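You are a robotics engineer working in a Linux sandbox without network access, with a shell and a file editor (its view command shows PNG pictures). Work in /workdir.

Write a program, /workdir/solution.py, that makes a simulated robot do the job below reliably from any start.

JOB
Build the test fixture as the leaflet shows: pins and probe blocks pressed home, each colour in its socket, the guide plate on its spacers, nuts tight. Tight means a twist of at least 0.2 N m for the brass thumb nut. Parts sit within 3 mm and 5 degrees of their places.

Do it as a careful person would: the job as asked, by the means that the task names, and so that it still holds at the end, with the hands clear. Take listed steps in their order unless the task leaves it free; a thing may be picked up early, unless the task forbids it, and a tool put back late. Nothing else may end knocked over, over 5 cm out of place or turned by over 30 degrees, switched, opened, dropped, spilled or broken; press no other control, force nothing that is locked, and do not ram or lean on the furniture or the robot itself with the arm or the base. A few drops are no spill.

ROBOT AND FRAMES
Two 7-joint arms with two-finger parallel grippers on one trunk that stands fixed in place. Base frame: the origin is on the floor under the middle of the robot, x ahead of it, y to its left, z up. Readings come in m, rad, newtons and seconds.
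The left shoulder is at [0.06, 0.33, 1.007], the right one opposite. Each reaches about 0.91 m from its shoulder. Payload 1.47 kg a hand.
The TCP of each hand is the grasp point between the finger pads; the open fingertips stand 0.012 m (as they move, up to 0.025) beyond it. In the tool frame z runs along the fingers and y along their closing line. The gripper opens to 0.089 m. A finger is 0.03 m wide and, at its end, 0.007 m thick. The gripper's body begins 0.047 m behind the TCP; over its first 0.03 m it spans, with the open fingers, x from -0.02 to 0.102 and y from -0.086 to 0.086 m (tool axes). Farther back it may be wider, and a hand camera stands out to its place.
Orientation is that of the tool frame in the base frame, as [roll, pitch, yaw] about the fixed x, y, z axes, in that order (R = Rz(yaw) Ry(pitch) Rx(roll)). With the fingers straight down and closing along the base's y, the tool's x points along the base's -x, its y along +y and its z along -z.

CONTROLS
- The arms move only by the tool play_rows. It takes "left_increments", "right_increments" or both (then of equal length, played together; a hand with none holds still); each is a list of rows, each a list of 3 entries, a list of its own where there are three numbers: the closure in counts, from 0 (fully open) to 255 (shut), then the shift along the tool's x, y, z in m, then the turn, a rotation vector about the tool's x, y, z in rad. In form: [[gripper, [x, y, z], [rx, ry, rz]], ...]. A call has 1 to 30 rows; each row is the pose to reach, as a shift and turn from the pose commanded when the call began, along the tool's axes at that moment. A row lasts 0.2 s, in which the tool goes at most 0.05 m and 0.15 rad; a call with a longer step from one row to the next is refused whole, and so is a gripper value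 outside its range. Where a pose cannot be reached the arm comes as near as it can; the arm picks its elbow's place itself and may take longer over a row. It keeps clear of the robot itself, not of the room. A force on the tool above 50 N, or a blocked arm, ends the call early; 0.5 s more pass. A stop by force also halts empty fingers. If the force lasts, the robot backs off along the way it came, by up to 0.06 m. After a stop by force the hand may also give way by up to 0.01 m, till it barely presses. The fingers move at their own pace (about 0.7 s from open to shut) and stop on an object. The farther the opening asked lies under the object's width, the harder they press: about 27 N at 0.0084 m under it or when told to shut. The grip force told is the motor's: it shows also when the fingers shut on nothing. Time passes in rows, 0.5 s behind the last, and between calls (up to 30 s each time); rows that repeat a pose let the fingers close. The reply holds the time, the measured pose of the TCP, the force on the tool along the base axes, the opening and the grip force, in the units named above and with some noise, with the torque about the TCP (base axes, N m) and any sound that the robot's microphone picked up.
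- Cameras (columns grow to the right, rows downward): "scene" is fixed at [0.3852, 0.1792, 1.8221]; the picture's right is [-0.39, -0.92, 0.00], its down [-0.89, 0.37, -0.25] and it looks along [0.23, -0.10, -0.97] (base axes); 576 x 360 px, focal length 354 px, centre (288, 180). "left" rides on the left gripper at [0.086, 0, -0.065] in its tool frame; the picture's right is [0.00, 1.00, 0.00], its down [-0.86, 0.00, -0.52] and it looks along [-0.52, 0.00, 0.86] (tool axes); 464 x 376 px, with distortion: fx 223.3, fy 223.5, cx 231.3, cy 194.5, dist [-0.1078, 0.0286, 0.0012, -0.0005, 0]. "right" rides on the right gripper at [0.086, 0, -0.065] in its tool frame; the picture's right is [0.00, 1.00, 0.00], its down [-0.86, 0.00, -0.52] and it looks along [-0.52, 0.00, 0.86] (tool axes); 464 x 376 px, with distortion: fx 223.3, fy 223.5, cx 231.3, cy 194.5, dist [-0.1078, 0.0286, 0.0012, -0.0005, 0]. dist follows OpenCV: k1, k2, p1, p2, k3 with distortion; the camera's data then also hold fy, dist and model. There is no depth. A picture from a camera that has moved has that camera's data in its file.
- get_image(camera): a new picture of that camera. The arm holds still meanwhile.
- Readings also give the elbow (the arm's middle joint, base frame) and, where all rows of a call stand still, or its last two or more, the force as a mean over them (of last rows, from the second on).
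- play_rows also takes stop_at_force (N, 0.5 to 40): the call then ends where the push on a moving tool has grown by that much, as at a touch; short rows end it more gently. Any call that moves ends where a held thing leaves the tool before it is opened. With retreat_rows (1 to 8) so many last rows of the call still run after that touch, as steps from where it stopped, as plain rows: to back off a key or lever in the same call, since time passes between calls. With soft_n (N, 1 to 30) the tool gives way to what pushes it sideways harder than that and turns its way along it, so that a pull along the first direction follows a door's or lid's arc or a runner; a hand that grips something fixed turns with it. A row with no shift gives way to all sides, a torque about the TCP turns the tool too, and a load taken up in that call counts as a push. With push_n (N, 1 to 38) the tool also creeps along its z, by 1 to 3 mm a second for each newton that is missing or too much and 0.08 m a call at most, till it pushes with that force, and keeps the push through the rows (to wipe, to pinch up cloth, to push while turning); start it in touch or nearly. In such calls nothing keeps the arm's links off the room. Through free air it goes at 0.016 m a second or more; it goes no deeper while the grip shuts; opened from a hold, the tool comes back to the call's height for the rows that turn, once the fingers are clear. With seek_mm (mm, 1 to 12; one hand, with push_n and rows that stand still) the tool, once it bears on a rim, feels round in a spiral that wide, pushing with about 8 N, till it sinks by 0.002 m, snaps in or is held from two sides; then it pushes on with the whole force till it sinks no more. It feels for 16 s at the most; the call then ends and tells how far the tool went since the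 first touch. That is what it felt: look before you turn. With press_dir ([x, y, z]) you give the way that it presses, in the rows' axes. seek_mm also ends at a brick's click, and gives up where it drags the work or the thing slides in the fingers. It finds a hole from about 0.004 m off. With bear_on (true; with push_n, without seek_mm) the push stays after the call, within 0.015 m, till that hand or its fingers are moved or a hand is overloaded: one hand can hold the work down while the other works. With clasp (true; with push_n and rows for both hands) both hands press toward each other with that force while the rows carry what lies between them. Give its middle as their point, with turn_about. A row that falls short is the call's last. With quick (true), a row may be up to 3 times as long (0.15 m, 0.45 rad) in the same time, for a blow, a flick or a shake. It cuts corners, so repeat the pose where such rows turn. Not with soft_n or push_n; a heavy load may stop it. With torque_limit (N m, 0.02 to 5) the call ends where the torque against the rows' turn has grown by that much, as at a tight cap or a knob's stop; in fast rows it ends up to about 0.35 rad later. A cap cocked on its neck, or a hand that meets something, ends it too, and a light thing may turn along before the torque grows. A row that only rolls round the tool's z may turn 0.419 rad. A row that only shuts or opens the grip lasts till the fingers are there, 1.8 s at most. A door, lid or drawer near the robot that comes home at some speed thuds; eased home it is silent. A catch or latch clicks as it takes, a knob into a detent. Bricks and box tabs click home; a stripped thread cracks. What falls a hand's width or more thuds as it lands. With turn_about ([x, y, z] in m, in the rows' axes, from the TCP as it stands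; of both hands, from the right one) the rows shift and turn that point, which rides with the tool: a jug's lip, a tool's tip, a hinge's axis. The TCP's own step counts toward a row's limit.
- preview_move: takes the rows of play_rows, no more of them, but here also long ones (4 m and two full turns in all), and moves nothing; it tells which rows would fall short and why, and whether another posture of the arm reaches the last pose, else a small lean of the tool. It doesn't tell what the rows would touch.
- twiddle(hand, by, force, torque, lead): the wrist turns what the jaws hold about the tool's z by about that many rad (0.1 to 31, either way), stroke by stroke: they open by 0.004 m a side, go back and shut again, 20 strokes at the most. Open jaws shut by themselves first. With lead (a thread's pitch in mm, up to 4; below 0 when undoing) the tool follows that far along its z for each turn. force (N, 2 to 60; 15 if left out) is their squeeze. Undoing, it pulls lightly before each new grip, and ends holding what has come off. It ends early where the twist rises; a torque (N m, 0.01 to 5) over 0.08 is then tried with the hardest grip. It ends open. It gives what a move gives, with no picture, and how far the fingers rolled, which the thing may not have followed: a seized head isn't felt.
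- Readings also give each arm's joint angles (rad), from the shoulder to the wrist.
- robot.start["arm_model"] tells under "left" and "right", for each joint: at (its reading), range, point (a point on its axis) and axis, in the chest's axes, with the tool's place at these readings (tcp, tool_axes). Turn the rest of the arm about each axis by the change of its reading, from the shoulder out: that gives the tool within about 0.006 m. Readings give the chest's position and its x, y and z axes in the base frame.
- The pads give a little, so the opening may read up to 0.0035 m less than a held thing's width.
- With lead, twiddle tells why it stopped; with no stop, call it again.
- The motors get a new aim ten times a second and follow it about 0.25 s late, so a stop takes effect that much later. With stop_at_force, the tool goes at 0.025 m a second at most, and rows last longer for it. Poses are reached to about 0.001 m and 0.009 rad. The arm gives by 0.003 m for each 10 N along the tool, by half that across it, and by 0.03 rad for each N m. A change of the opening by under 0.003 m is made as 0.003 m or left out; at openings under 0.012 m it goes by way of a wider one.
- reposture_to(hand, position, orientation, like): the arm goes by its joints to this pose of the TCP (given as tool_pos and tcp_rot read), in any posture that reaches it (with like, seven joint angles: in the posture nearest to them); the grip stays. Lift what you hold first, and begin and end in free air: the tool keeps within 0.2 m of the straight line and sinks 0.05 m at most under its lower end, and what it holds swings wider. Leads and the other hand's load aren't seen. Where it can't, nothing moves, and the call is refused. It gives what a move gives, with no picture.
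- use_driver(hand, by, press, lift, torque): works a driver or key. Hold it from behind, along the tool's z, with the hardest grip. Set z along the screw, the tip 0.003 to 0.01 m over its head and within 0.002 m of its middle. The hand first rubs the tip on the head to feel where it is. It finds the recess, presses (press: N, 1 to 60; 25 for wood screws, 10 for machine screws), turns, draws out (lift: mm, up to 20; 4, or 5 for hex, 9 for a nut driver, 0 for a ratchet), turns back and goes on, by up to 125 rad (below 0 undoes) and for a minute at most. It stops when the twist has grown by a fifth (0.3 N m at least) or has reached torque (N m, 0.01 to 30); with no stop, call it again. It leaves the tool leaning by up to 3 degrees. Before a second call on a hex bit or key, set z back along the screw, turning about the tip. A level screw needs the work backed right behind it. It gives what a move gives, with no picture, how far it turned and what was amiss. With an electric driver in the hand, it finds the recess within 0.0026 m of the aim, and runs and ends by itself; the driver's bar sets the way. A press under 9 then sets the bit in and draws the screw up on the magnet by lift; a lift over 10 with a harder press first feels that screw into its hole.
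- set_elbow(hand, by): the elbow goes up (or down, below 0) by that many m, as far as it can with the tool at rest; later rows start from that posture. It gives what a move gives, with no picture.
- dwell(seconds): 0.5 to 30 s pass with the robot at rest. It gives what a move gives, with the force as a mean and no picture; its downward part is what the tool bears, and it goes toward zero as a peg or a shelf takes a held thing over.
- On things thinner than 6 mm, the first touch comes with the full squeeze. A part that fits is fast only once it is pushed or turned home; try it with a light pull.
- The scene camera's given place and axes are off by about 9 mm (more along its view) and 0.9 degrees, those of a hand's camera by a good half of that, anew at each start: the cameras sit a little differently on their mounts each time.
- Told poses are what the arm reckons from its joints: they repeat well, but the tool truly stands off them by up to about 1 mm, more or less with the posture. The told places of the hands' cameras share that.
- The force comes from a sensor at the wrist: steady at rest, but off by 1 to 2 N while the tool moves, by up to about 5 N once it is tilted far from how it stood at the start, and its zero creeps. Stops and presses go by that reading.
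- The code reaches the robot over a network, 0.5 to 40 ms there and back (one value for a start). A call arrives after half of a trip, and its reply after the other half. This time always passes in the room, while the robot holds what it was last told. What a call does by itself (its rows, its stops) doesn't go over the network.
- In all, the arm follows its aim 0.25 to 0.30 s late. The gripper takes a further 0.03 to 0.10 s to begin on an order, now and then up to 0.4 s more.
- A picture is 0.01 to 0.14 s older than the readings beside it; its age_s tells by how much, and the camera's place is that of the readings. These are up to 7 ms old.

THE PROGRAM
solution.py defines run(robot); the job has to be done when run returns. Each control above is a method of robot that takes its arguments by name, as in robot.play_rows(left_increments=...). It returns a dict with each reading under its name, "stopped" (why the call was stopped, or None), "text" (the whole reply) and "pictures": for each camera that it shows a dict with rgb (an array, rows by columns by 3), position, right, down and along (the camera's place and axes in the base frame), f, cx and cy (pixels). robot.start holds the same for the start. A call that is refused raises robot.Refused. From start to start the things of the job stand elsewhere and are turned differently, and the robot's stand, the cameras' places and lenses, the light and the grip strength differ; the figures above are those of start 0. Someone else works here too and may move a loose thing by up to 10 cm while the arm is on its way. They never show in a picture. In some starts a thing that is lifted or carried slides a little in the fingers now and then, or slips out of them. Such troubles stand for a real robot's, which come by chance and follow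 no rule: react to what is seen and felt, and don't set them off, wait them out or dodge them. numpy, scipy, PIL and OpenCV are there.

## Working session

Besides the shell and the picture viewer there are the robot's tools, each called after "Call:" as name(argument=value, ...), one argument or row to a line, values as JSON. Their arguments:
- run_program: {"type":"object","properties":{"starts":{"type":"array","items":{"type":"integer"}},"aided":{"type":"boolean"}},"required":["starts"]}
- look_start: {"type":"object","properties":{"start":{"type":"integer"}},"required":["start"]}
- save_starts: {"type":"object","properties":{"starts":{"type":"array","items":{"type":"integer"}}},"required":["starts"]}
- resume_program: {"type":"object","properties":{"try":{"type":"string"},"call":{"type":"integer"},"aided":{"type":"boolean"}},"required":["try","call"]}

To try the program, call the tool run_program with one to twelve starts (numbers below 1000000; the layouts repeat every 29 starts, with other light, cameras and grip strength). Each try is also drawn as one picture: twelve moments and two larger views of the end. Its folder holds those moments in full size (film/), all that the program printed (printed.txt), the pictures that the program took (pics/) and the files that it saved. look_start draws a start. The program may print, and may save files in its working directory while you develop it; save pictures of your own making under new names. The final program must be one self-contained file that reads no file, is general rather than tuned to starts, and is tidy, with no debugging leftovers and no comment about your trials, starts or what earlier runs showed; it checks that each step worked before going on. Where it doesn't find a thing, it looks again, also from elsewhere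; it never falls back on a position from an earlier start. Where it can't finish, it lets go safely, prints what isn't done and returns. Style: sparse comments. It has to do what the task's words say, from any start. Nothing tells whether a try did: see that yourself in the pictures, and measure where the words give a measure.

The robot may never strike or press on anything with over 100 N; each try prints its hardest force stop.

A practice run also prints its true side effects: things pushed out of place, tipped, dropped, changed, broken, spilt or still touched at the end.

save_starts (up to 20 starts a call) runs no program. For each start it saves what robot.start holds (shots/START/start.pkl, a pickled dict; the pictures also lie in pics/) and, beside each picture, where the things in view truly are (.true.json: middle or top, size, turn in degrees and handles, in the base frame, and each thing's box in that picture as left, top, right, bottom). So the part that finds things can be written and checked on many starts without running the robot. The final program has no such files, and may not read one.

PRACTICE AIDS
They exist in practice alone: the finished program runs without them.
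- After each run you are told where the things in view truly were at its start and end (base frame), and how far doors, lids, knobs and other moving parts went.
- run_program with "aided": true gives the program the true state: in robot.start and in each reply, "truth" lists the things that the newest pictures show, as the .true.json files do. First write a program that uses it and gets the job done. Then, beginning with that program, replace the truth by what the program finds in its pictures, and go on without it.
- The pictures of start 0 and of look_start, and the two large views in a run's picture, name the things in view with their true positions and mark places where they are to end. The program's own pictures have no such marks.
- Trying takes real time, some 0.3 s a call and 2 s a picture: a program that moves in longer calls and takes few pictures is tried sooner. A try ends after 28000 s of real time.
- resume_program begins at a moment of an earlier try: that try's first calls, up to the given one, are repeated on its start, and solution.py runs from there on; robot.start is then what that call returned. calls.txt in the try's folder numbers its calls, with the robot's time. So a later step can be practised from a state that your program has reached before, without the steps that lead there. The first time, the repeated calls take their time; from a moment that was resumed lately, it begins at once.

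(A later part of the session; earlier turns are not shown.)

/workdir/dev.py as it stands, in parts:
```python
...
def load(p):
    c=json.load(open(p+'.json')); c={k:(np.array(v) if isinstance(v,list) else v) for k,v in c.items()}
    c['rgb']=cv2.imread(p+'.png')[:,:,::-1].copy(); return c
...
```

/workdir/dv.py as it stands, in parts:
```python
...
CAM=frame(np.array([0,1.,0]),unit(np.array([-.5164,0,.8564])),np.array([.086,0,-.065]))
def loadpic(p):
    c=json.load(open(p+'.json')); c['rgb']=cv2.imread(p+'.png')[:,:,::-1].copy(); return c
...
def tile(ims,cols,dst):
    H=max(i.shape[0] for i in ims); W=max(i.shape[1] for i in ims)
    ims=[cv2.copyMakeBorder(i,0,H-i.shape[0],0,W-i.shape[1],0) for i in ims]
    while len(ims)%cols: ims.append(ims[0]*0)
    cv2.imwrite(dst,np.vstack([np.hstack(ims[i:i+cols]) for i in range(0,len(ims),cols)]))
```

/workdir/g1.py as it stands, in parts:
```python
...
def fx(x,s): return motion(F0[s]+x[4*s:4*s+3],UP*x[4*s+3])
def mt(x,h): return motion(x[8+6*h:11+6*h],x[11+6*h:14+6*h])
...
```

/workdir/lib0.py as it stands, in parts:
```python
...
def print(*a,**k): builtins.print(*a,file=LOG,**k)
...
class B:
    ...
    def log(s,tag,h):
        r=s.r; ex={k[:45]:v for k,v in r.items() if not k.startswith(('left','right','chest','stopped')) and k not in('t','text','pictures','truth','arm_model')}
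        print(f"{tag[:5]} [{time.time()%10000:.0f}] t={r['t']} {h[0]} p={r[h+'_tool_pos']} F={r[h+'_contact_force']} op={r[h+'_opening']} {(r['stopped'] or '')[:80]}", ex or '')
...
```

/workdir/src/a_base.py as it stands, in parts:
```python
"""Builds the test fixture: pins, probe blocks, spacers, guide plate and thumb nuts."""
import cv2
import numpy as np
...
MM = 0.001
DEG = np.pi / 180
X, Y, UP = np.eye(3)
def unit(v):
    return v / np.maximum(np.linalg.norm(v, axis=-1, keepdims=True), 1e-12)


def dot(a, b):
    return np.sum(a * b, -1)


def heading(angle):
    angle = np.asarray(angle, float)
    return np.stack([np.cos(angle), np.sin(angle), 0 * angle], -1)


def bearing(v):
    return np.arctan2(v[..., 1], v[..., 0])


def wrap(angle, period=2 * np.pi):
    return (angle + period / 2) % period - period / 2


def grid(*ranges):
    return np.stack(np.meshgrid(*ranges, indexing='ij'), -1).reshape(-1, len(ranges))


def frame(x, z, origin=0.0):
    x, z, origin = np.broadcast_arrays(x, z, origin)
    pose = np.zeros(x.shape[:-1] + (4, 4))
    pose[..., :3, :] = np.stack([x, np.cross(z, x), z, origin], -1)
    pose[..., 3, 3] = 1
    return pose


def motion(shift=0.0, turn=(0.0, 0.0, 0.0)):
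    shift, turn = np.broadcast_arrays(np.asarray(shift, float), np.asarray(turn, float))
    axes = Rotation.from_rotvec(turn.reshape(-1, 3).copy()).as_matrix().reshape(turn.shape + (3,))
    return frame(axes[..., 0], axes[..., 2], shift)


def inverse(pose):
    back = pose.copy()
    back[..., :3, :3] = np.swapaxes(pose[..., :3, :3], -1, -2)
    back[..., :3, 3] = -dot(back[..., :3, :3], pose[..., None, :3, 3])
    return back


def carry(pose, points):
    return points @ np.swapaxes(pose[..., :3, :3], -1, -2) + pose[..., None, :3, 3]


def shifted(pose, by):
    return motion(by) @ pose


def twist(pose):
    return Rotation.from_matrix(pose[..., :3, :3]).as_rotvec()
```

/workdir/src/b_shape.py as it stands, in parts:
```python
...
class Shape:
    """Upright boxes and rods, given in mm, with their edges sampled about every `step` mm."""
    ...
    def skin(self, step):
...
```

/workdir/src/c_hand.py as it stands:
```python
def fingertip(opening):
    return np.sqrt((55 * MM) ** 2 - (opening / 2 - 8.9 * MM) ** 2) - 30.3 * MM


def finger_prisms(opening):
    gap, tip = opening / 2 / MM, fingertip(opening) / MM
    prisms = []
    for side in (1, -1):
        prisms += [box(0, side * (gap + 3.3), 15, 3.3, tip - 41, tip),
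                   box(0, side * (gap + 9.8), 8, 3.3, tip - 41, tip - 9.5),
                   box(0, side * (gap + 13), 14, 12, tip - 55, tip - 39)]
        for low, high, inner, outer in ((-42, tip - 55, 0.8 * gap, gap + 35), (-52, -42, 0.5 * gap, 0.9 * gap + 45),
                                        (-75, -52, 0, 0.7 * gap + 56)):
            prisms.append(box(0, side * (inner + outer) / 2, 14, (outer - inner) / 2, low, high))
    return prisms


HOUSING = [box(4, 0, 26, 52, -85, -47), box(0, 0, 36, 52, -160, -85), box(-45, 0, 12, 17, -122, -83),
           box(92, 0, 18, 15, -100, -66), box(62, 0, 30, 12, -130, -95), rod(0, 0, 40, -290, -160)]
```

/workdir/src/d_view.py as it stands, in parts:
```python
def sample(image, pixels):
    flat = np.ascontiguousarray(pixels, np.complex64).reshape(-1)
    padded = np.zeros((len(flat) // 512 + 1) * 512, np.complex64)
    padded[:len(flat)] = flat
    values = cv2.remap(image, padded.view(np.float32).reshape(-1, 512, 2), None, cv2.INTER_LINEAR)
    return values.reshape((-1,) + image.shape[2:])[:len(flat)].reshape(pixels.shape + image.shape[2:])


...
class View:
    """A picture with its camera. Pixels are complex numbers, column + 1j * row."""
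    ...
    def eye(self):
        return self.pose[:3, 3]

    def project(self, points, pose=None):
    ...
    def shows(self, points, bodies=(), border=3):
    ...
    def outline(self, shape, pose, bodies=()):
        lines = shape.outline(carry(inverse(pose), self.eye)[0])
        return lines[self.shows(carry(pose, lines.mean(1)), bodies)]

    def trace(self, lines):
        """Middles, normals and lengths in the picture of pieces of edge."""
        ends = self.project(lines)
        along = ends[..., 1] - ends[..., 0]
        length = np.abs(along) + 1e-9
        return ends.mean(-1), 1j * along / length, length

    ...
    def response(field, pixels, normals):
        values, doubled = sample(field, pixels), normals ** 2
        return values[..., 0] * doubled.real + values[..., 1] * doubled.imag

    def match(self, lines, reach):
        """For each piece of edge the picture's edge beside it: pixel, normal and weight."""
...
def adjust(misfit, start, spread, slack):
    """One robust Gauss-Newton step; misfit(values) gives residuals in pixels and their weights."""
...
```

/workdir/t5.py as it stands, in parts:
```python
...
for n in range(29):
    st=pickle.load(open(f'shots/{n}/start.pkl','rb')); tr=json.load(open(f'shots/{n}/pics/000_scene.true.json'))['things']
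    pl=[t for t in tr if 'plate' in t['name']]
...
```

View /workdir/v/a.png

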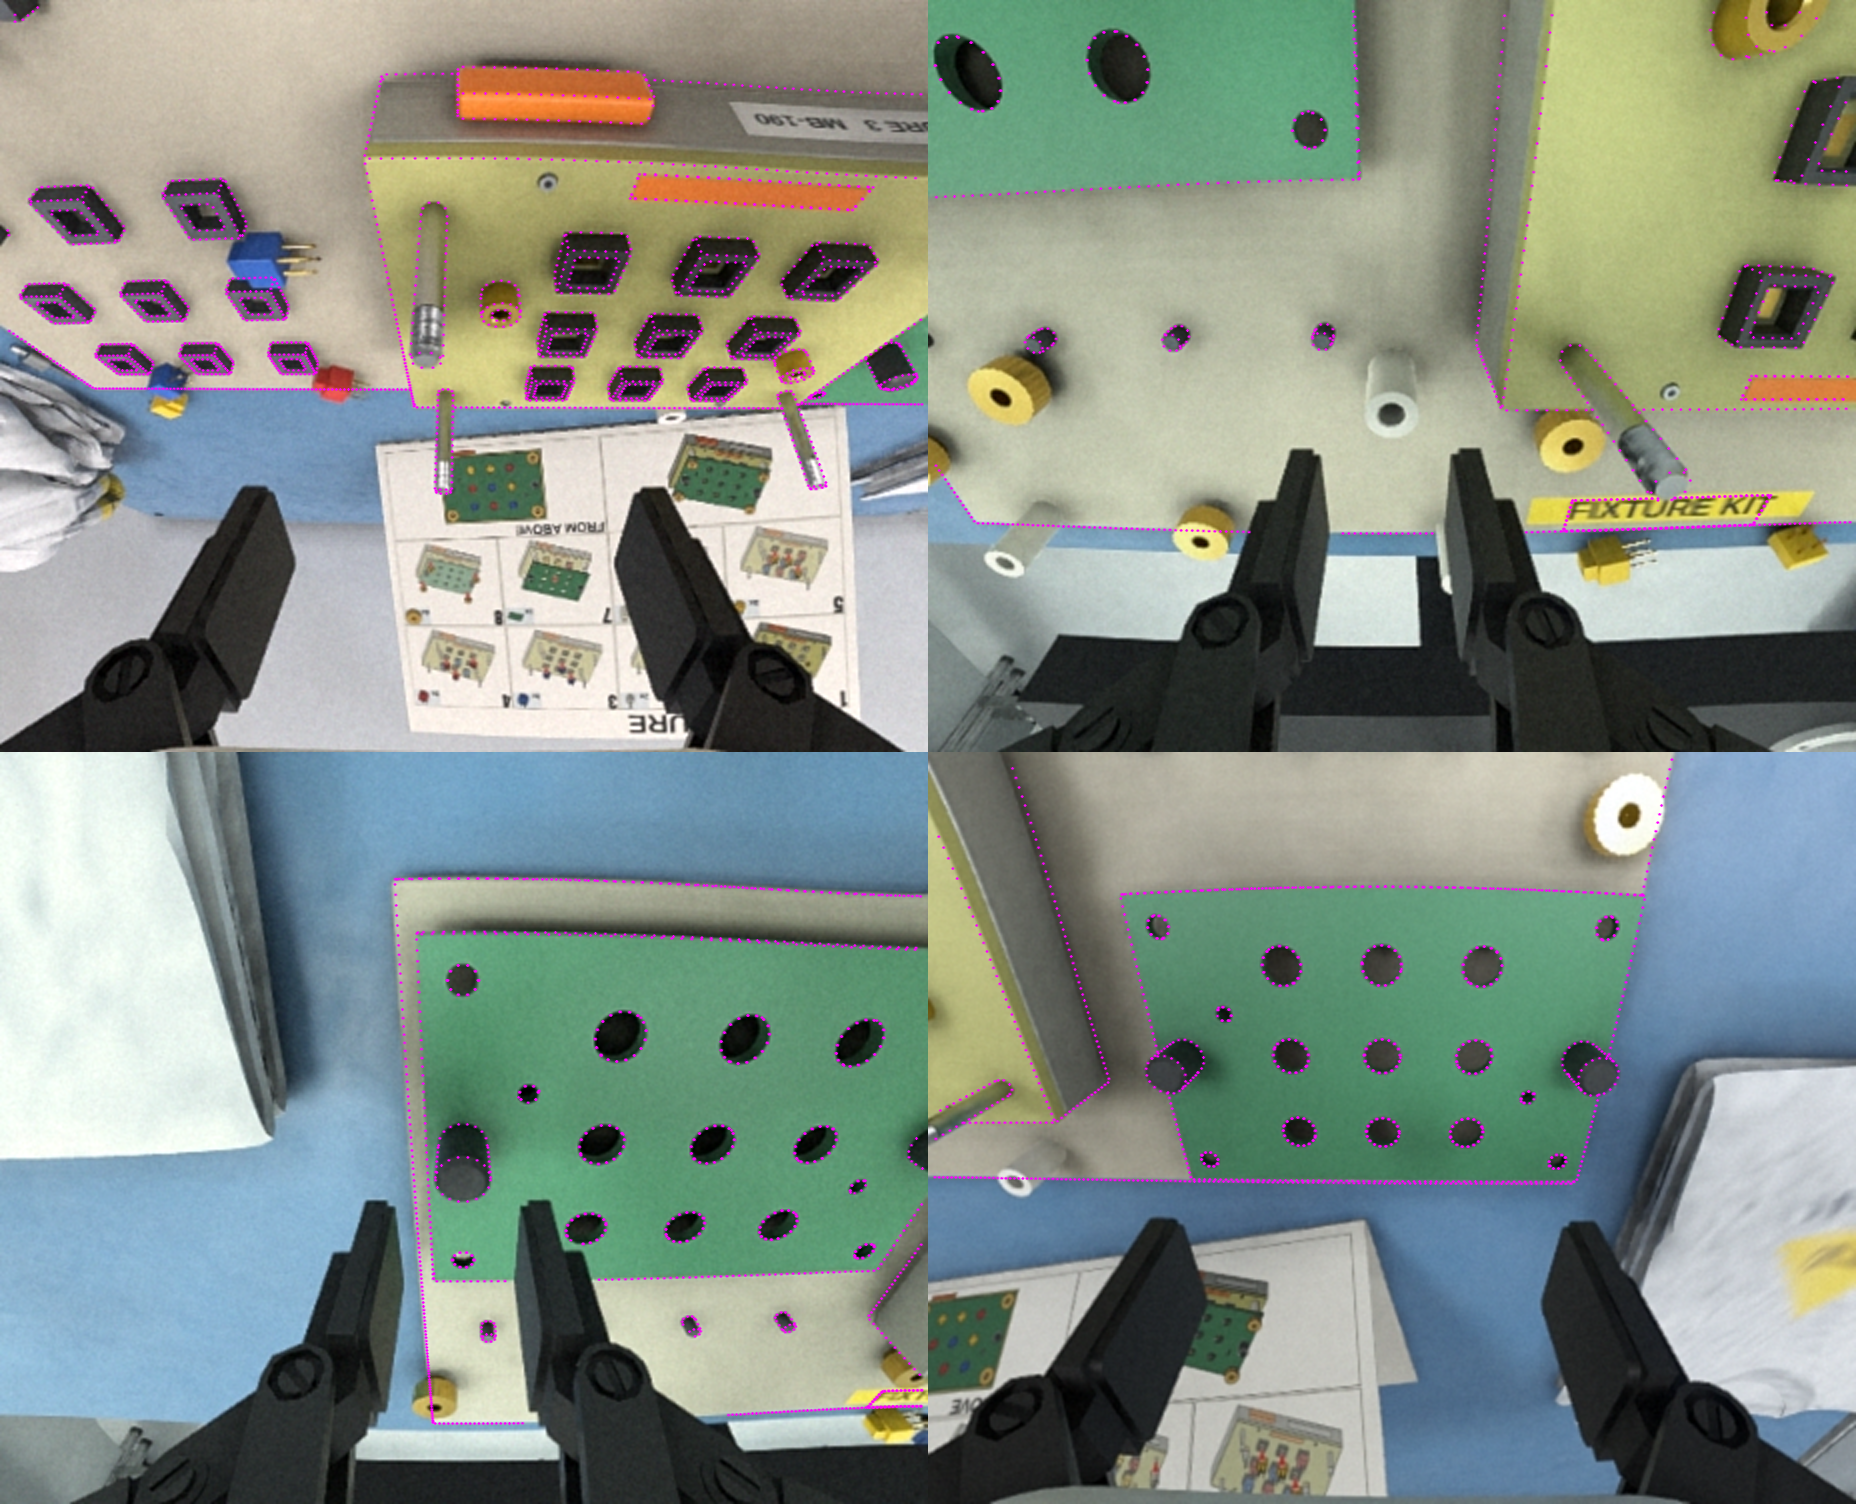

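```bash
cd /workdir
cat > s1.py <<'EOF'
from dv import *
ims=[]
for n in range(29):
    st=pickle.load(open(f'shots/{n}/start.pkl','rb')); tr=json.load(open(f'shots/{n}/pics/000_scene.true.json'))['things']
    F=np.r_[np.array([t for t in tr if 'plate' in t['name']][0]['centre'][:2])-[.055,.2563],.75]
    v=View(st['pictures']['scene'],np.eye(4))
    xs=np.arange(.5,-.26,-.004); ys=np.arange(.75,-.75,-.004)
    P=grid(xs,ys,[0.]).reshape(len(xs),len(ys),3)+F
    im=sample(v.rgb,v.project(P)).astype(np.uint8)[:,:,::-1].copy(); cv2.putText(im,str(n),(3,15),0,.5,(0,0,255),2); ims.append(im)
tile(ims,5,'v/a.png')
EOF
python s1.py
```

```text
(no output)
```

View /workdir/v/a.png

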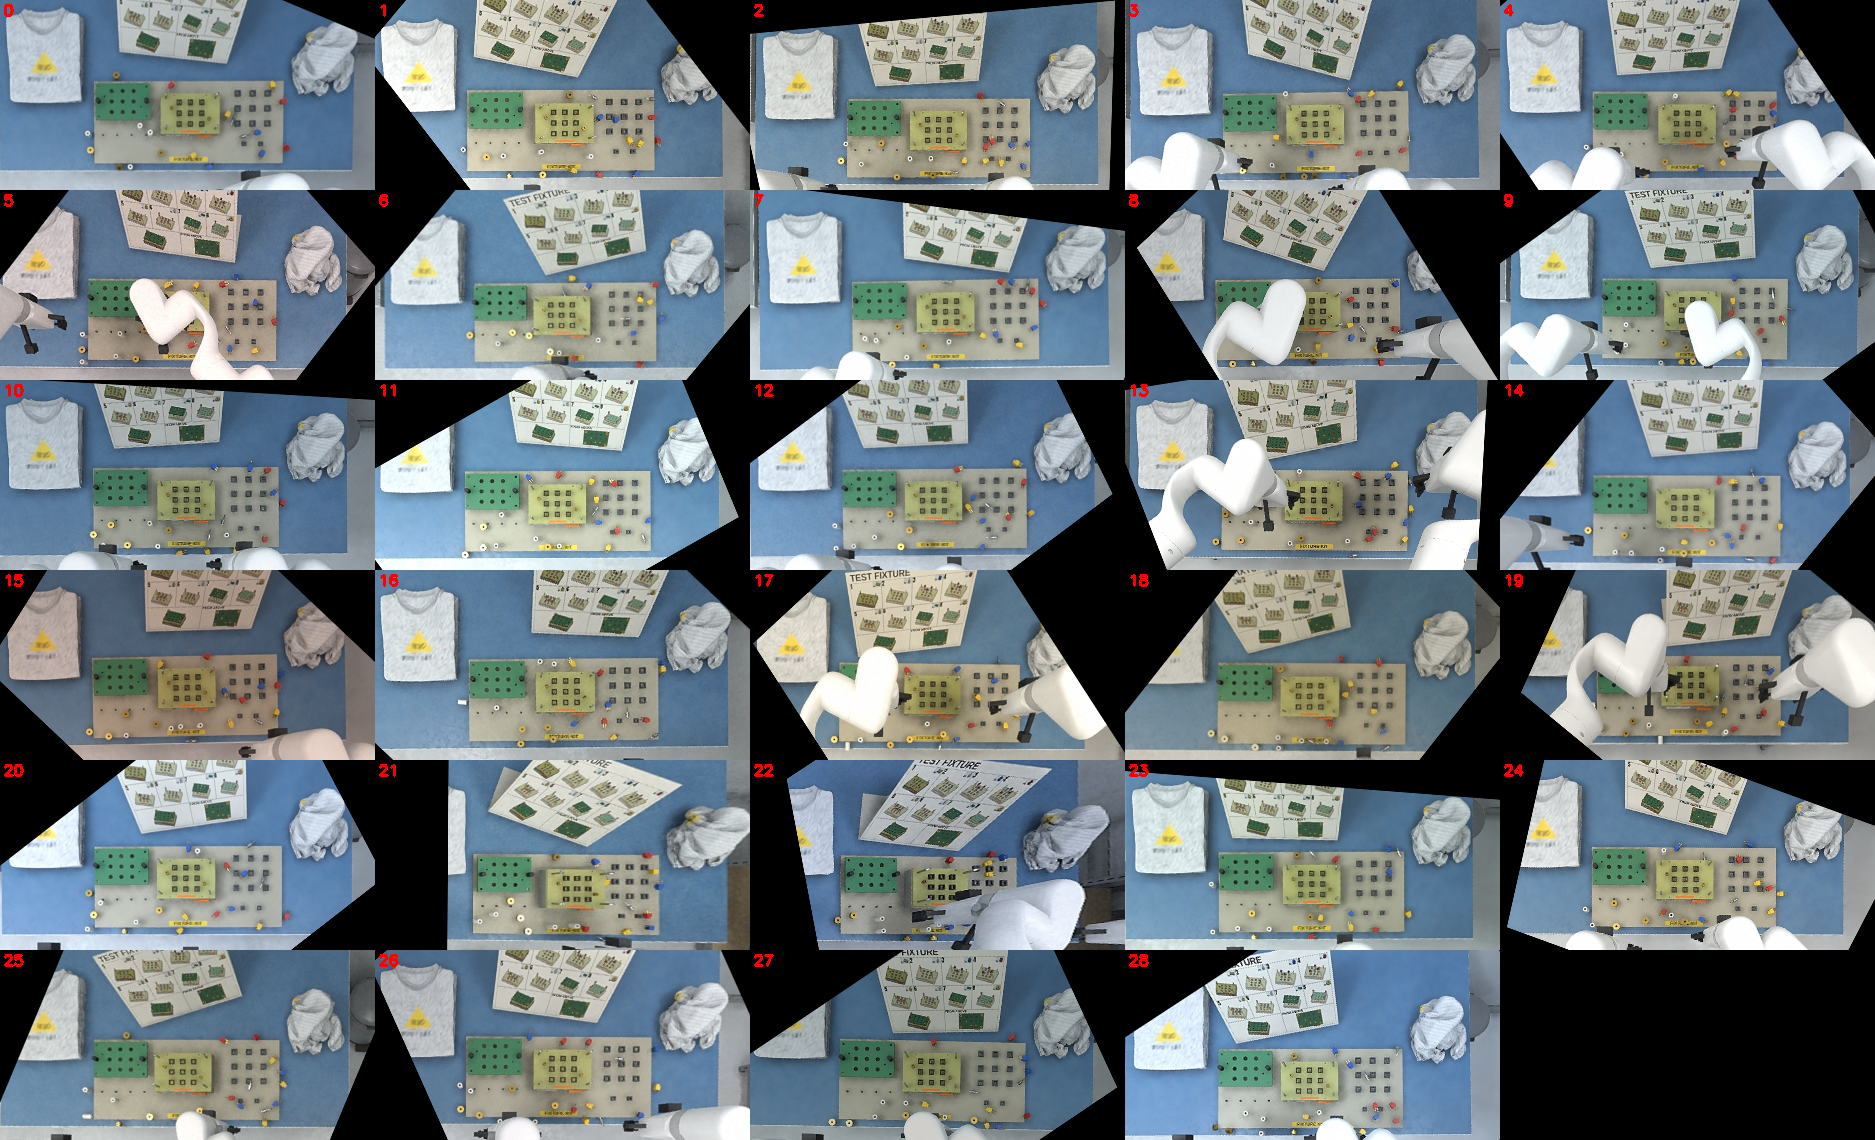

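```bash
cd /workdir && python - <<'EOF'
import json,glob,collections,numpy as np
names=collections.defaultdict(list)
for n in range(29):
    tr=json.load(open(f'shots/{n}/pics/000_scene.true.json'))['things']
    F=np.r_[np.array([t for t in tr if 'plate' in t['name']][0]['centre'][:2])-[.055,.2563],.75]
    seen=set()
    for c in('scene','left','right'):
        for t in json.load(open(f'shots/{n}/pics/000_{c}.true.json'))['things']:
            k=(t['name'],tuple(t['centre']))
            if k in seen: continue
            seen.add(k); names[t['name']].append((n,((np.array(t['centre'])-F)*1000).round().astype(int).tolist(),t['size'],t['yaw'],t['tilt']))
for k,v in names.items():
    P=np.array([a[1] for a in v]); print(k,len(v),v[0][2],P.min(0),P.max(0),collections.Counter([a[4] for a in v]).most_common(30))
print([ (a[0],a[1],a[4]) for a in names['brass thumb nut'] if a[4]>3])
print([ (a[0],a[1],a[4]) for a in names['white spacer'] if a[4]>3])
print([ (a[0],a[1],a[4]) for a in names['tooling pin'] if a[1][2]!=15])
EOF
```

```text
green guide plate 29 [0.21, 0.14, 0.029] [ 55 256  34] [ 55 256  34] [(0, 29)]
white spacer 116 [0.017, 0.017, 0.032] [-201 -156    9] [124 395  24] [(0, 111), (90, 5)]
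blue probe block 87 [0.018, 0.018, 0.039] [-201 -393    9] [157 117  17] [(90, 76), (105, 2), (79, 2), (80, 1), (76, 1), (50, 1), (103, 1), (112, 1), (77, 1), (57, 1)]
red probe block 87 [0.018, 0.018, 0.039] [-202 -390    9] [162  93  20] [(90, 79), (109, 2), (59, 2), (80, 1), (82, 1), (0, 1), (57, 1)]
yellow probe block 87 [0.018, 0.018, 0.039] [-201 -392    9] [162 147  17] [(90, 78), (79, 2), (82, 2), (64, 1), (68, 1), (59, 1), (61, 1), (78, 1)]
tooling pin 58 [0.014, 0.014, 0.046] [-206 -382    7] [154   2  19] [(90, 51), (113, 1), (74, 1), (83, 1), (84, 1), (112, 1), (78, 1), (102, 1)]
[]
[(16, [-28, 395, 9], 90), (17, [-200, 335, 9], 90), (19, [-57, 393, 9], 90), (19, [-200, 113, 9], 90), (25, [-168, 392, 9], 90)]
[(3, [-206, -153, 7], 90), (9, [18, -382, 10], 113), (9, [76, -310, 19], 74), (13, [102, -378, 7], 90), (13, [-201, -153, 7], 90), (14, [152, -259, 9], 83), (14, [-193, -254, 7], 90), (15, [-199, -21, 7], 90), (17, [-197, -40, 8], 84), (17, [154, -281, 10], 112), (18, [-197, -289, 7], 90), (21, [-199, -146, 7], 90), (25, [-44, -254, 18], 78), (26, [-198, -174, 7], 102)]
```

```bash
cd /workdir && cat > g2.py <<'EOF'
from dv import *
import g1
from scipy.optimize import least_squares
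x=np.load('g1.npy'); M=g1.mt(x,0)
V={k:View(loadpic(f'runs/004_start13/pics/{k}_right'),M) for k in('008','012','014','016','018','006')}
for v in V.values(): v.fingers=(Shape(finger_prisms(.0888)+HOUSING[:1],50),v.told@inverse(CAM))
obs={'012':[100+91j,398+33j,420+275j,147+285j],'008':[188+222j,422+202j,None,205+365j]}
def pose(p): return motion([p[0],p[1],.75],UP*p[2])@motion(0,-Y*p[3])
def corners(p): return carry(pose(p),np.array([[0,-p[4],0],[0,p[4],0],[p[5],p[4],0],[p[5],-p[4],0]]))
def f(p):
    r=np.array([V[k].project(corners(p))[i]-o for k in obs for i,o in enumerate(obs[k]) if o is not None]); return np.r_[r.real,r.imag]
s=least_squares(f,[.8,-.05,0,1.,.2,.3]); p0=s.x; print(p0,np.abs(s.fun).max())
d=np.zeros(6)
for reach in(6,4,3,2):
    L=Shape([box(500,0,500,1000,0,0)],10).edges
    Ms=[]
    W=lambda p,L: carry(pose(p),L*[p[5],p[4],0])
    for v in V.values():
        l=L[v.shows(W(p0+d,L).mean(1))]; Ms.append((v,l,*v.match(W(p0+d,l),reach)))
    d=adjust(lambda d:(np.concatenate([((v.project(W(p0+d,l).mean(1))-px)*n.conj()).real for v,l,px,n,w in Ms]),np.concatenate([m[4] for m in Ms])),d,np.ones(6)*.02,1)
p=p0+d; print(p,np.degrees(p[3]))
v=V['012']; xs=np.arange(p[5]+.02,-.02,-.0005); ys=np.arange(p[4]+.02,-p[4]-.02,-.0005)
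P=carry(pose(p),grid(xs,ys,[0.])).reshape(len(xs),len(ys),3)
cv2.imwrite('v/a.png',np.hstack([sample(V[k].rgb,V[k].project(P)).astype(np.uint8)[:,:,::-1] for k in('012','016')]))
# rails
v=View(loadpic('runs/013_start10/pics/175_left'),g1.mt(x,3)); T=g1.fx(x,1)
for px in(249+57j,267+57j,335+58j,359+58j):
    s=least_squares(lambda q:(lambda e:[e.real,e.imag])(v.project(carry(T,np.array([[q[0],q[1],-.034]])))[0]-px),[0,.25]); print(s.x.round(4))
EOF
python g2.py
```

```text
[ 0.76679014 -0.02888786  0.23433087  0.95713082  0.21525469  0.32557535] 9.817815581888794
[ 0.76674402 -0.03167044  0.24150955  1.02195993  0.21226663  0.31121312] 58.553990782881854
[-0.0052  0.2806]
[-0.0051  0.2728]
[-0.0049  0.2426]
[-0.0045  0.2316]
```

View /workdir/v/a.png

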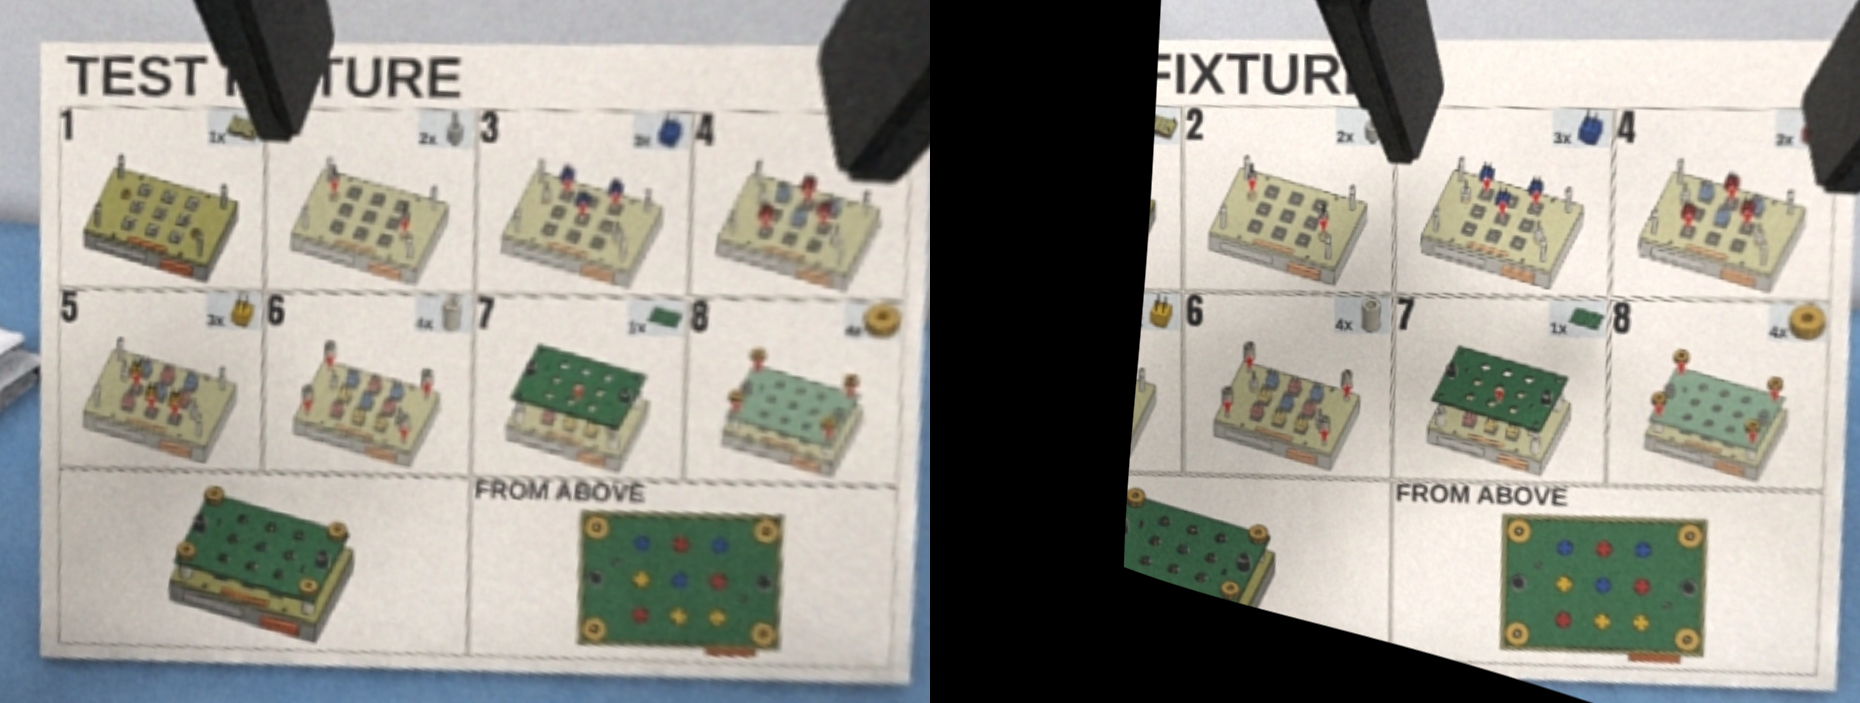

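```bash
cd /workdir
sed -i 's/- 30.3 \* MM/- 30 * MM/' src/c_hand.py
cat >> src/c_hand.py <<'EOF'
CAMERA = frame(Y, unit(np.array([-0.516, 0, 0.856])), np.array([86, 0, -65]) * MM)
STROKE = 88.8 * MM

TABLE, BOARD = -54, -46
SOCKETS = [(x, y) for x in (40, 0, -40) for y in (42, 0, -42)]
BUSHES = [(20, 70), (-20, -70)]
STUDS = [(57, 92), (-57, -92), (57, -92), (-57, 92)]
STUD_TOP = 52
KIT = Shape([box(-19.6, 0, 159.5, 369.3, TABLE, BOARD), box(0, 0, 74.6, 109.6, BOARD, 0), box(-80, -58, 4, 27, -32, -17)]
            + [box(x, y, 9.7, 9.7, 0, 8, 6.9) for x, y in SOCKETS]
            + [rod(x, y, 7, 0, 10, 3.5) for x, y in BUSHES]
            + [rod(x, y, 3.9, 0, STUD_TOP) for x, y in STUDS]
            + [box(32.5 + x, y - 248, 11.6, 11.6, BOARD, -37, 6.7) for x, y in grid((-58, 0, 58), (-58, 0, 58))]
            + [box(-104.5, y, 8.6, 8.6, BOARD, -35.3, 3.7) for y in (-215.4, -280.4)]
            + [rod(-69.7, y, 3.7, BOARD, -37.6) for y in (167, 223, 279, 335)]
            + [box(55, y, 60, 4.5, BOARD, -34) for y in (236.5, 276.5)],
            step=4, marks=[box(-67, 0, 4.1, 35.2, 0, 0), box(-168, 0, 10.8, 75, BOARD, BOARD)])
PLATE_SHAPE = Shape([box(0, 0, 70, 105, 0, 6), rod(0, 92, 8.9, 6, 28), rod(0, -92, 8.9, 6, 28)], step=4,
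                    marks=[rod(x, y, radius, 6, 6) for places, radius in ((SOCKETS, 8.3), (STUDS, 4.8), (BUSHES, 3.5))
                           for x, y in places])
LEAFLET_LEAN = 58 * DEG
EOF
cat >> src/d_view.py <<'EOF'


class Sighting:
    """The edges of a shape, paired with the edges beside them in one view."""

    def __init__(self, view, shape, pose, reach, bodies=()):
        lines = view.outline(shape, pose, bodies)
        self.view, self.points = view, lines.mean(1)
        self.pixels, self.normals, self.weights = view.match(carry(pose, lines), reach)

    def misfit(self, pose, camera=None):
        return ((self.view.project(carry(pose, self.points), camera) - self.pixels) * self.normals.conj()).real


def nudged(pose, values):
    return shifted(motion(0, values[3:]) @ shifted(pose, -pose[:3, 3]), pose[:3, 3] + values[:3])


def fit(shape, pose, views, reaches, spread, bodies=()):
    """Moves a shape onto its edges in the views; spread is how far each of the six coordinates may be off."""
    values = np.zeros(6)
    for reach in reaches:
        seen = [Sighting(view, shape, nudged(pose, values), reach, bodies) for view in views]
        weights = np.concatenate([s.weights for s in seen])

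        def misfit(trial):
            moved = nudged(pose, trial)
            return np.concatenate([s.misfit(moved) for s in seen]), weights
        values = adjust(misfit, values, spread, max(reach / 3, 0.5))
    return nudged(pose, values)


def spread_of(across, up, lean, turn):
    return np.array([across * MM, across * MM, up * MM, lean * DEG, lean * DEG, turn * DEG])


def level_shifts(reach, step):
    steps = np.arange(-round(reach / step), round(reach / step) + 1) * step * MM
    return grid(steps, steps, [0.0])


def slide(shape, poses, view, shifts, bodies=()):
    """The one among the poses, each tried with all shifts, whose edges the view shows best."""
    best = []
    for pose in poses:
        lines = carry(pose, view.outline(shape, pose, bodies))
        lines = lines[::len(lines) // 500 + 1]
        _, normals, lengths = view.trace(lines)
        scores = view.response(view.wide, view.project(lines.mean(1) + shifts[:, None]), normals) @ lengths
        best.append((scores.max(), shifted(pose, shifts[scores.argmax()])))
    return max(best, key=lambda b: b[0])[1]


def agreement(shape, pose, views, bodies=()):
    """The share of the shape's visible edges that the views confirm, and the length in pixels of those edges."""
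    found = length = 0.0
    for view in views:
        middles, normals, lengths = view.trace(carry(pose, view.outline(shape, pose, bodies)))
        found += view.response(view.soft, middles, normals) @ lengths
        length += lengths.sum()
    return found / (length + 10), length
EOF
cat > src/e_arm.py <<'EOF'
class Terrain:
    """A height map in millimetre cells, and how far a hand stays above it."""
    SIZE = 1000, 1600
    CORNER = np.array([-0.45, -0.8])

    def __init__(self, kit, bodies, clutter=None):
        self.origin = kit[:2, 3] + self.CORNER
        self.heights = np.full(self.SIZE, kit[2, 3] + TABLE * MM, np.float32)
        if clutter is not None:
            self.heights += clutter
        outlines = []
        for shape, pose in bodies:
            for is_round, middle, half in zip(shape.round, shape.middle, shape.half):
                ring = heading(np.arange(12) * 30 * DEG) if is_round else grid((-1, 1), (-1, 1), [0])
                outlines.append(carry(pose, middle + np.r_[ring + UP, ring - UP] * half))
        for corners in sorted(outlines, key=lambda c: c[:, 2].max()):
            hull = cv2.convexHull(np.round((corners[:, :2] - self.origin) / MM)[:, ::-1].astype(np.int32))
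            cv2.fillConvexPoly(self.heights, hull, corners[:, 2].max())
        self.grown = {0: self.heights}

    def height(self, points, margin=0):
        if margin not in self.grown:
            kind = cv2.MORPH_ELLIPSE if 1 < margin < 6 else cv2.MORPH_RECT
            self.grown[margin] = cv2.dilate(self.heights, cv2.getStructuringElement(kind, (2 * margin + 1,) * 2))
        cells = ((points[..., :2] - self.origin) / MM + 0.5).astype(np.int32)
        return self.grown[margin][cells[..., 0].clip(0, self.SIZE[0] - 1), cells[..., 1].clip(0, self.SIZE[1] - 1)]

    def gap(self, poses, points, margin):
        placed = carry(poses, points)
        return (placed[..., 2] - self.height(placed, margin)).min(-1)


@cache
def hand_skin(opening, step):
    """Points on the finger ends and on the rest of a hand whose opening is given in mm."""
    prisms = finger_prisms(opening * MM)
    ends = prisms[:2] + prisms[6:8]
    return Shape(ends, 50).skin(step * MM), Shape([p for p in prisms if p not in ends] + HOUSING, 50).skin(14 * MM)


def leaning(z, yaw):
    """The tool along z, with the camera towards yaw as it would be with the tool straight down."""
    down = frame(heading(yaw), -UP)
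    axis = np.cross(-UP, z)
    return motion(0, unit(axis) * np.arccos(np.clip(-z[..., 2:], -1, 1))) @ down


def yaw_of(pose):
    return bearing((inverse(leaning(pose[..., :3, 2], 0.0)) @ pose)[..., :3, 0] * [1, -1, 1])


def distance(a, b):
    """How many rows it takes from one pose to the other."""
    change = inverse(a) @ b
    angle = np.arccos(np.clip((np.trace(change, axis1=-2, axis2=-1) - 2) / 2, -1, 1))
    return np.maximum(np.linalg.norm(change[..., :3, 3], axis=-1) / 0.044, angle / 0.135)


def straight(a, b):
    change, share = inverse(a) @ b, np.linspace(0, 1, 200)[:, None]
    return a @ motion(share * change[:3, 3], share * twist(change))


def paced(path, pace=1.0):
    """Rows along a finely sampled path, slowing at its end."""
    way = np.r_[0, np.cumsum(distance(path[:-1], path[1:]))] / pace
    rest = np.r_[0, 0.2, np.arange(0.75, way[-1] + 1)]
    rest = rest[:np.searchsorted(rest, way[-1]) + 1]
    marks = way[-1] * (1 - rest[-2::-1] / rest[-1]) if len(rest) > 1 else way[-1:]
    return list(path[np.minimum(np.searchsorted(way, marks), len(path) - 1)])


class Arm:
    def __init__(self, robot, name):
        self.robot, self.name, self.side = robot, name, 1 if name == 'left' else -1
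        model = robot.start['arm_model'][name]
        points, axes = np.array(model['point']), np.array(model['axis'])
        self.shoulder = points[0] + robot.start['chest position']
        self.upper = np.linalg.norm(points[3] - points[0])
        self.fore = np.linalg.norm(points[4] - points[3])
        self.kink = np.arccos(abs(unit(points[4] - points[3]) @ axes[4]))
        hand = np.array(model['tcp']) - points[4]
        self.length = hand @ model['tool_axes'][2]
        self.offset = np.sqrt(hand @ hand - self.length ** 2)
        self.mount = np.eye(4)
        self.read(robot.start)
        self.aim, self.grip, self.parked = self.pose, self.opening, False

    def read(self, reply):
        self.reply = reply
        turn = Rotation.from_euler('xyz', reply[self.name + '_tcp_rot']).as_rotvec()
        self.pose = motion(reply[self.name + '_tool_pos'], turn)
        self.opening = reply[self.name + '_opening']
        self.force = np.array(reply[self.name + '_contact_force'])
        self.last_joint = -self.side * reply[self.name + '_joint angles'][6]

    def posture(self, poses):
        """With the elbow up: the spare reach, and the wrist's swivel, bend and spin."""
        x, z = poses[..., :3, 0], poses[..., :3, 2]
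        flange = poses[..., :3, 3] - self.length * z - self.shoulder
        fore = unit(flange * [1, 1, 0])
        for _ in range(6):
            out = unit(fore - dot(fore, z)[..., None] * z)
            wrist = flange - self.offset * out
            span = np.linalg.norm(wrist, axis=-1)
            inner = np.arccos(np.clip((span ** 2 + self.fore ** 2 - self.upper ** 2) / (2 * span * self.fore), -1, 1))
            pitch = (np.arcsin(wrist[..., 2] / span) - inner - self.kink)[..., None]
            fore = unit(wrist * [1, 1, 0]) * np.cos(pitch) + UP * np.sin(pitch)
        swivel = np.arccos(np.clip(dot(unit(np.cross(fore, z)), unit(np.cross(UP, fore))), -1, 1))
        bend = np.arccos(np.clip(dot(fore, z), -1, 1))
        spin = np.arctan2(dot(np.cross(out, x), z), dot(out, x))
        return self.upper + self.fore - span, swivel, bend, spin

    def strain(self, poses):
        """0 for easy poses, growing towards the arm's limits and infinite beyond them."""
        spare, swivel, bend, spin = self.posture(poses)
        near = np.stack([(0.03 - spare) / 0.024, (spare - 0.36) / 0.08, (swivel - 1.6) / 0.6,
                         (0.7 - bend) / 0.35, (bend - 2.2) / 0.5, (np.abs(spin) - 2.1) / 0.62]).clip(0)
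        return np.where(near.max(0) > 1, np.inf, (near ** 2).sum(0))

    def play(self, poses, grips=None, **options):
        """Runs through the poses and returns why the arm stopped early, if it did."""
        grips = [self.grip] * len(poses) if grips is None else grips
        self.parked = False
        for first in range(0, len(poses), 30):
            changes = inverse(self.aim) @ np.array(poses[first:first + 30])
            rows = [[int(round(255 * (1 - min(grip / STROKE, 1)))), change[:3, 3].tolist(), twist(change).tolist()]
                    for grip, change in zip(grips[first:], changes)]
            self.read(self.robot.play_rows(**{self.name + '_increments': rows}, **options))
            self.aim, self.grip = self.aim @ changes[-1], grips[first + len(rows) - 1]
            if self.reply['stopped'] or 'push_n' in options:
                self.aim = self.pose
                return self.reply['stopped']
        return None

    def off_aim(self):
        change = inverse(self.aim) @ self.pose
        return max(np.linalg.norm(change[:3, 3]) / (1.3 * MM), np.linalg.norm(twist(change)) / 0.014)

    def settle(self):
        """Waits for a lagging arm and makes up for a lasting offset from its aim."""
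        target = self.aim
        for _ in range(4):
            if self.off_aim() < 1:
                return True
            before = self.pose
            self.play([self.aim])
            if self.off_aim() > 1 and distance(before, self.pose) < 0.025:
                self.aim = self.pose
                self.play(paced(straight(self.aim, target)))
        return self.off_aim() < 2.5

    def move(self, target, pace=1.0, **options):
        return self.play(paced(straight(self.aim, target), pace), **options)

    def set_grip(self, opening):
        self.play([self.aim], [opening])

    def route(self, target, terrain, load=None):
        """Up, over the terrain like a taut string, and down; the last joint never passes its stop."""
        share = np.linspace(0, 1, 400)
        ends = np.array([self.aim, target])
        places = ends[0, :3, 3] + share[:, None] * (ends[1, :3, 3] - ends[0, :3, 3])
        tools = unit(ends[0, :3, 2] + share[:, None] * (ends[1, :3, 2] - ends[0, :3, 2]))
        yaws = yaw_of(ends)

        def turned(by):
            return shifted(leaning(tools, yaws[0] + share * by), places)

        def last_spin(path):
            spin = np.unwrap(self.posture(path)[3])
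            return abs(spin[-1] - spin[0] + self.last_joint + wrap(spin[0] - self.last_joint))
        path = min((turned(wrap(yaws[1] - yaws[0]) + k * 2 * np.pi) for k in (0, 1, -1)), key=last_spin)
        if terrain is not None:
            points = np.concatenate([*hand_skin(round(max(self.opening, self.grip) / MM), 8)] + [load] * (load is not None))
            checked = np.linspace(0, 399, int(6 * distance(*ends)) + 8).astype(int)
            least = places[checked, 2] + np.maximum(12 * MM - terrain.gap(path[checked], points, 8), 0)
            path[:, 2, 3] = np.interp(share, *upper_hull(share[checked], least))
        legs = straight(ends[0], path[0]), path, straight(path[-1], ends[1])
        return [row for leg in legs if leg is path or distance(leg[0], leg[-1]) > 0.02 for row in paced(leg)]

    def travel(self, target, terrain, load=None, opening=None):
        rows = self.route(target, terrain, load)
        grips = None if opening is None else [self.grip] * (len(rows) // 2) + [opening] * (len(rows) - len(rows) // 2)
        return not self.play(rows, grips) and self.settle()

    def look(self):
        reply = self.robot.get_image(camera=self.name)
        self.read(reply)
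        fingers = Shape(finger_prisms(self.opening) + HOUSING[:1], 50), self.pose
        return View(reply['pictures'][self.name], self.mount, fingers)


def upper_hull(xs, ys):
    hull = []
    for x, y in zip(xs, ys):
        while len(hull) > 1 and (hull[-1][1] - hull[-2][1]) * (x - hull[-2][0]) <= (y - hull[-2][1]) * (hull[-1][0] - hull[-2][0]):
            hull.pop()
        hull.append((x, y))
    return np.transpose(hull)
EOF
sed -i 's/^import cv2$/from functools import cache\n\nimport cv2/' src/a_base.py
python - <<'EOF'
import pickle,numpy as np
for n in range(29):
    s=pickle.load(open(f'/workdir/shots/{n}/start.pkl','rb')); print(n,s['pictures']['scene']['position'].round(2),np.round(s['left_tool_pos'],2),np.round(s['right_tool_pos'],2),s['left_joint angles'][4:],s['right_joint angles'][4:])
EOF
```

```text
0 [0.39 0.18 1.82] [0.34 0.2  1.12] [ 0.39 -0.05  1.1 ] [-0.353, 1.691, -2.286] [0.016, 1.475, -2.452]
1 [0.49 0.18 1.77] [0.38 0.07 1.08] [ 0.37 -0.28  1.1 ] [-0.005, 1.421, -2.466] [-0.487, 1.703, -2.423]
2 [0.44 0.04 1.8 ] [0.46 0.38 1.06] [ 0.45 -0.12  1.04] [0.234, 1.384, 2.803] [-0.017, 1.306, -2.623]
3 [ 0.34 -0.08  1.8 ] [0.42 0.19 1.02] [ 0.34 -0.19  1.11] [-0.08, 1.251, -2.69] [-0.243, 1.583, -2.407]
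4 [0.33 0.11 1.81] [0.35 0.17 1.1 ] [ 0.41 -0.21  1.02] [-0.209, 1.552, -2.423] [-0.429, 1.361, -2.416]
5 [ 0.12 -0.43  2.19] [0.42 0.19 1.06] [ 0.42 -0.19  1.05] [-0.084, 1.354, -2.697] [-0.374, 1.407, -2.421]
6 [ 0.48 -0.37  1.77] [0.36 0.15 1.12] [ 0.43 -0.18  1.06] [-0.164, 1.553, -2.429] [-0.344, 1.435, -2.431]
7 [ 0.39 -0.04  1.92] [0.44 0.14 1.04] [ 0.34 -0.62  1.09] [-0.175, 1.309, -2.527] [-0.01, 1.447, 2.351]
8 [0.33 0.17 1.78] [0.46 0.08 1.05] [ 0.38 -0.26  1.11] [0.003, 1.326, -2.576] [-0.443, 1.682, -2.435]
9 [ 0.23 -0.24  2.17] [0.41 0.22 1.06] [ 0.45 -0.12  1.05] [-0.475, 1.518, -2.367] [-0.031, 1.321, -2.62]
10 [ 0.39 -0.02  1.84] [0.36 0.16 1.11] [ 0.36 -0.15  1.1 ] [-0.194, 1.55, -2.426] [-0.204, 1.536, -2.398]
11 [ 0.51 -0.17  1.82] [0.37 0.13 1.08] [ 0.35 -0.18  1.1 ] [-0.159, 1.45, -2.417] [-0.227, 1.539, -2.414]
12 [ 0.39 -0.18  1.82] [0.38 0.11 1.06] [ 0.35 -0.17  1.12] [-0.084, 1.379, -2.456] [-0.213, 1.599, -2.403]
13 [ 0.16 -0.15  1.83] [0.46 0.03 0.99] [ 0.48 -0.44  1.07] [-0.021, 1.196, -2.489] [0.166, 1.389, 2.747]
14 [ 0.39 -0.26  1.8 ] [0.45 0.2  1.02] [ 0.35 -0.18  1.11] [-0.276, 1.292, -2.592] [-0.225, 1.567, -2.409]
15 [0.44 0.18 1.81] [0.34 0.2  1.12] [ 0.44 -0.14  1.06] [-0.255, 1.637, -2.403] [-0.223, 1.375, -2.485]
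16 [0.43 0.08 1.82] [0.36 0.16 1.12] [ 0.36 -0.16  1.1 ] [-0.185, 1.587, -2.433] [-0.213, 1.539, -2.402]
17 [0.27 0.24 1.79] [0.45 0.24 1.07] [ 0.44 -0.15  1.04] [-0.279, 1.426, -2.656] [-0.272, 1.342, -2.464]
18 [ 0.49 -0.18  1.78] [0.36 0.15 1.11] [ 0.41 -0.21  1.08] [-0.176, 1.538, -2.426] [-0.387, 1.525, -2.435]
19 [0.13 0.14 1.8 ] [0.44 0.14 1.02] [ 0.4  -0.23  1.07] [-0.192, 1.26, -2.519] [-0.436, 1.511, -2.426]
20 [ 0.43 -0.18  1.8 ] [0.39 0.25 1.07] [ 0.38 -0.1   1.08] [-0.539, 1.6, -2.346] [-0.049, 1.426, -2.464]
21 [0.61 0.95 1.84] [0.45 0.22 1.04] [ 0.43 -0.17  1.04] [-0.284, 1.354, -2.621] [-0.326, 1.347, -2.445]
22 [0.33 0.85 1.76] [0.45 0.12 1.02] [ 0.39 -0.25  1.06] [-0.059, 1.232, -2.604] [-0.463, 1.534, -2.423]
23 [ 0.4  -0.    1.84] [0.35 0.17 1.09] [ 0.38 -0.09  1.12] [-0.211, 1.517, -2.412] [-0.038, 1.522, -2.463]
24 [ 0.4  -0.04  1.9 ] [0.38 0.1  1.12] [ 0.42 -0.2   1.03] [-0.058, 1.522, -2.463] [-0.415, 1.372, -2.417]
25 [ 0.42 -0.57  2.16] [0.39 0.07 1.12] [ 0.46 -0.31  1.04] [0.014, 1.515, -2.48] [-0.372, 1.37, -2.754]
26 [0.43 0.3  1.79] [0.41 0.22 1.06] [ 0.43 -0.17  1.06] [-0.112, 1.386, -2.731] [-0.351, 1.41, -2.428]
27 [ 0.4  -0.23  1.83] [0.38 0.11 1.1 ] [ 0.43 -0.16  1.05] [-0.079, 1.475, -2.461] [-0.323, 1.374, -2.431]
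28 [ 0.41 -0.29  1.83] [0.38 0.1  1.06] [ 0.42 -0.28  1.06] [-0.072, 1.374, -2.456] [-0.616, 1.62, -2.398]
```

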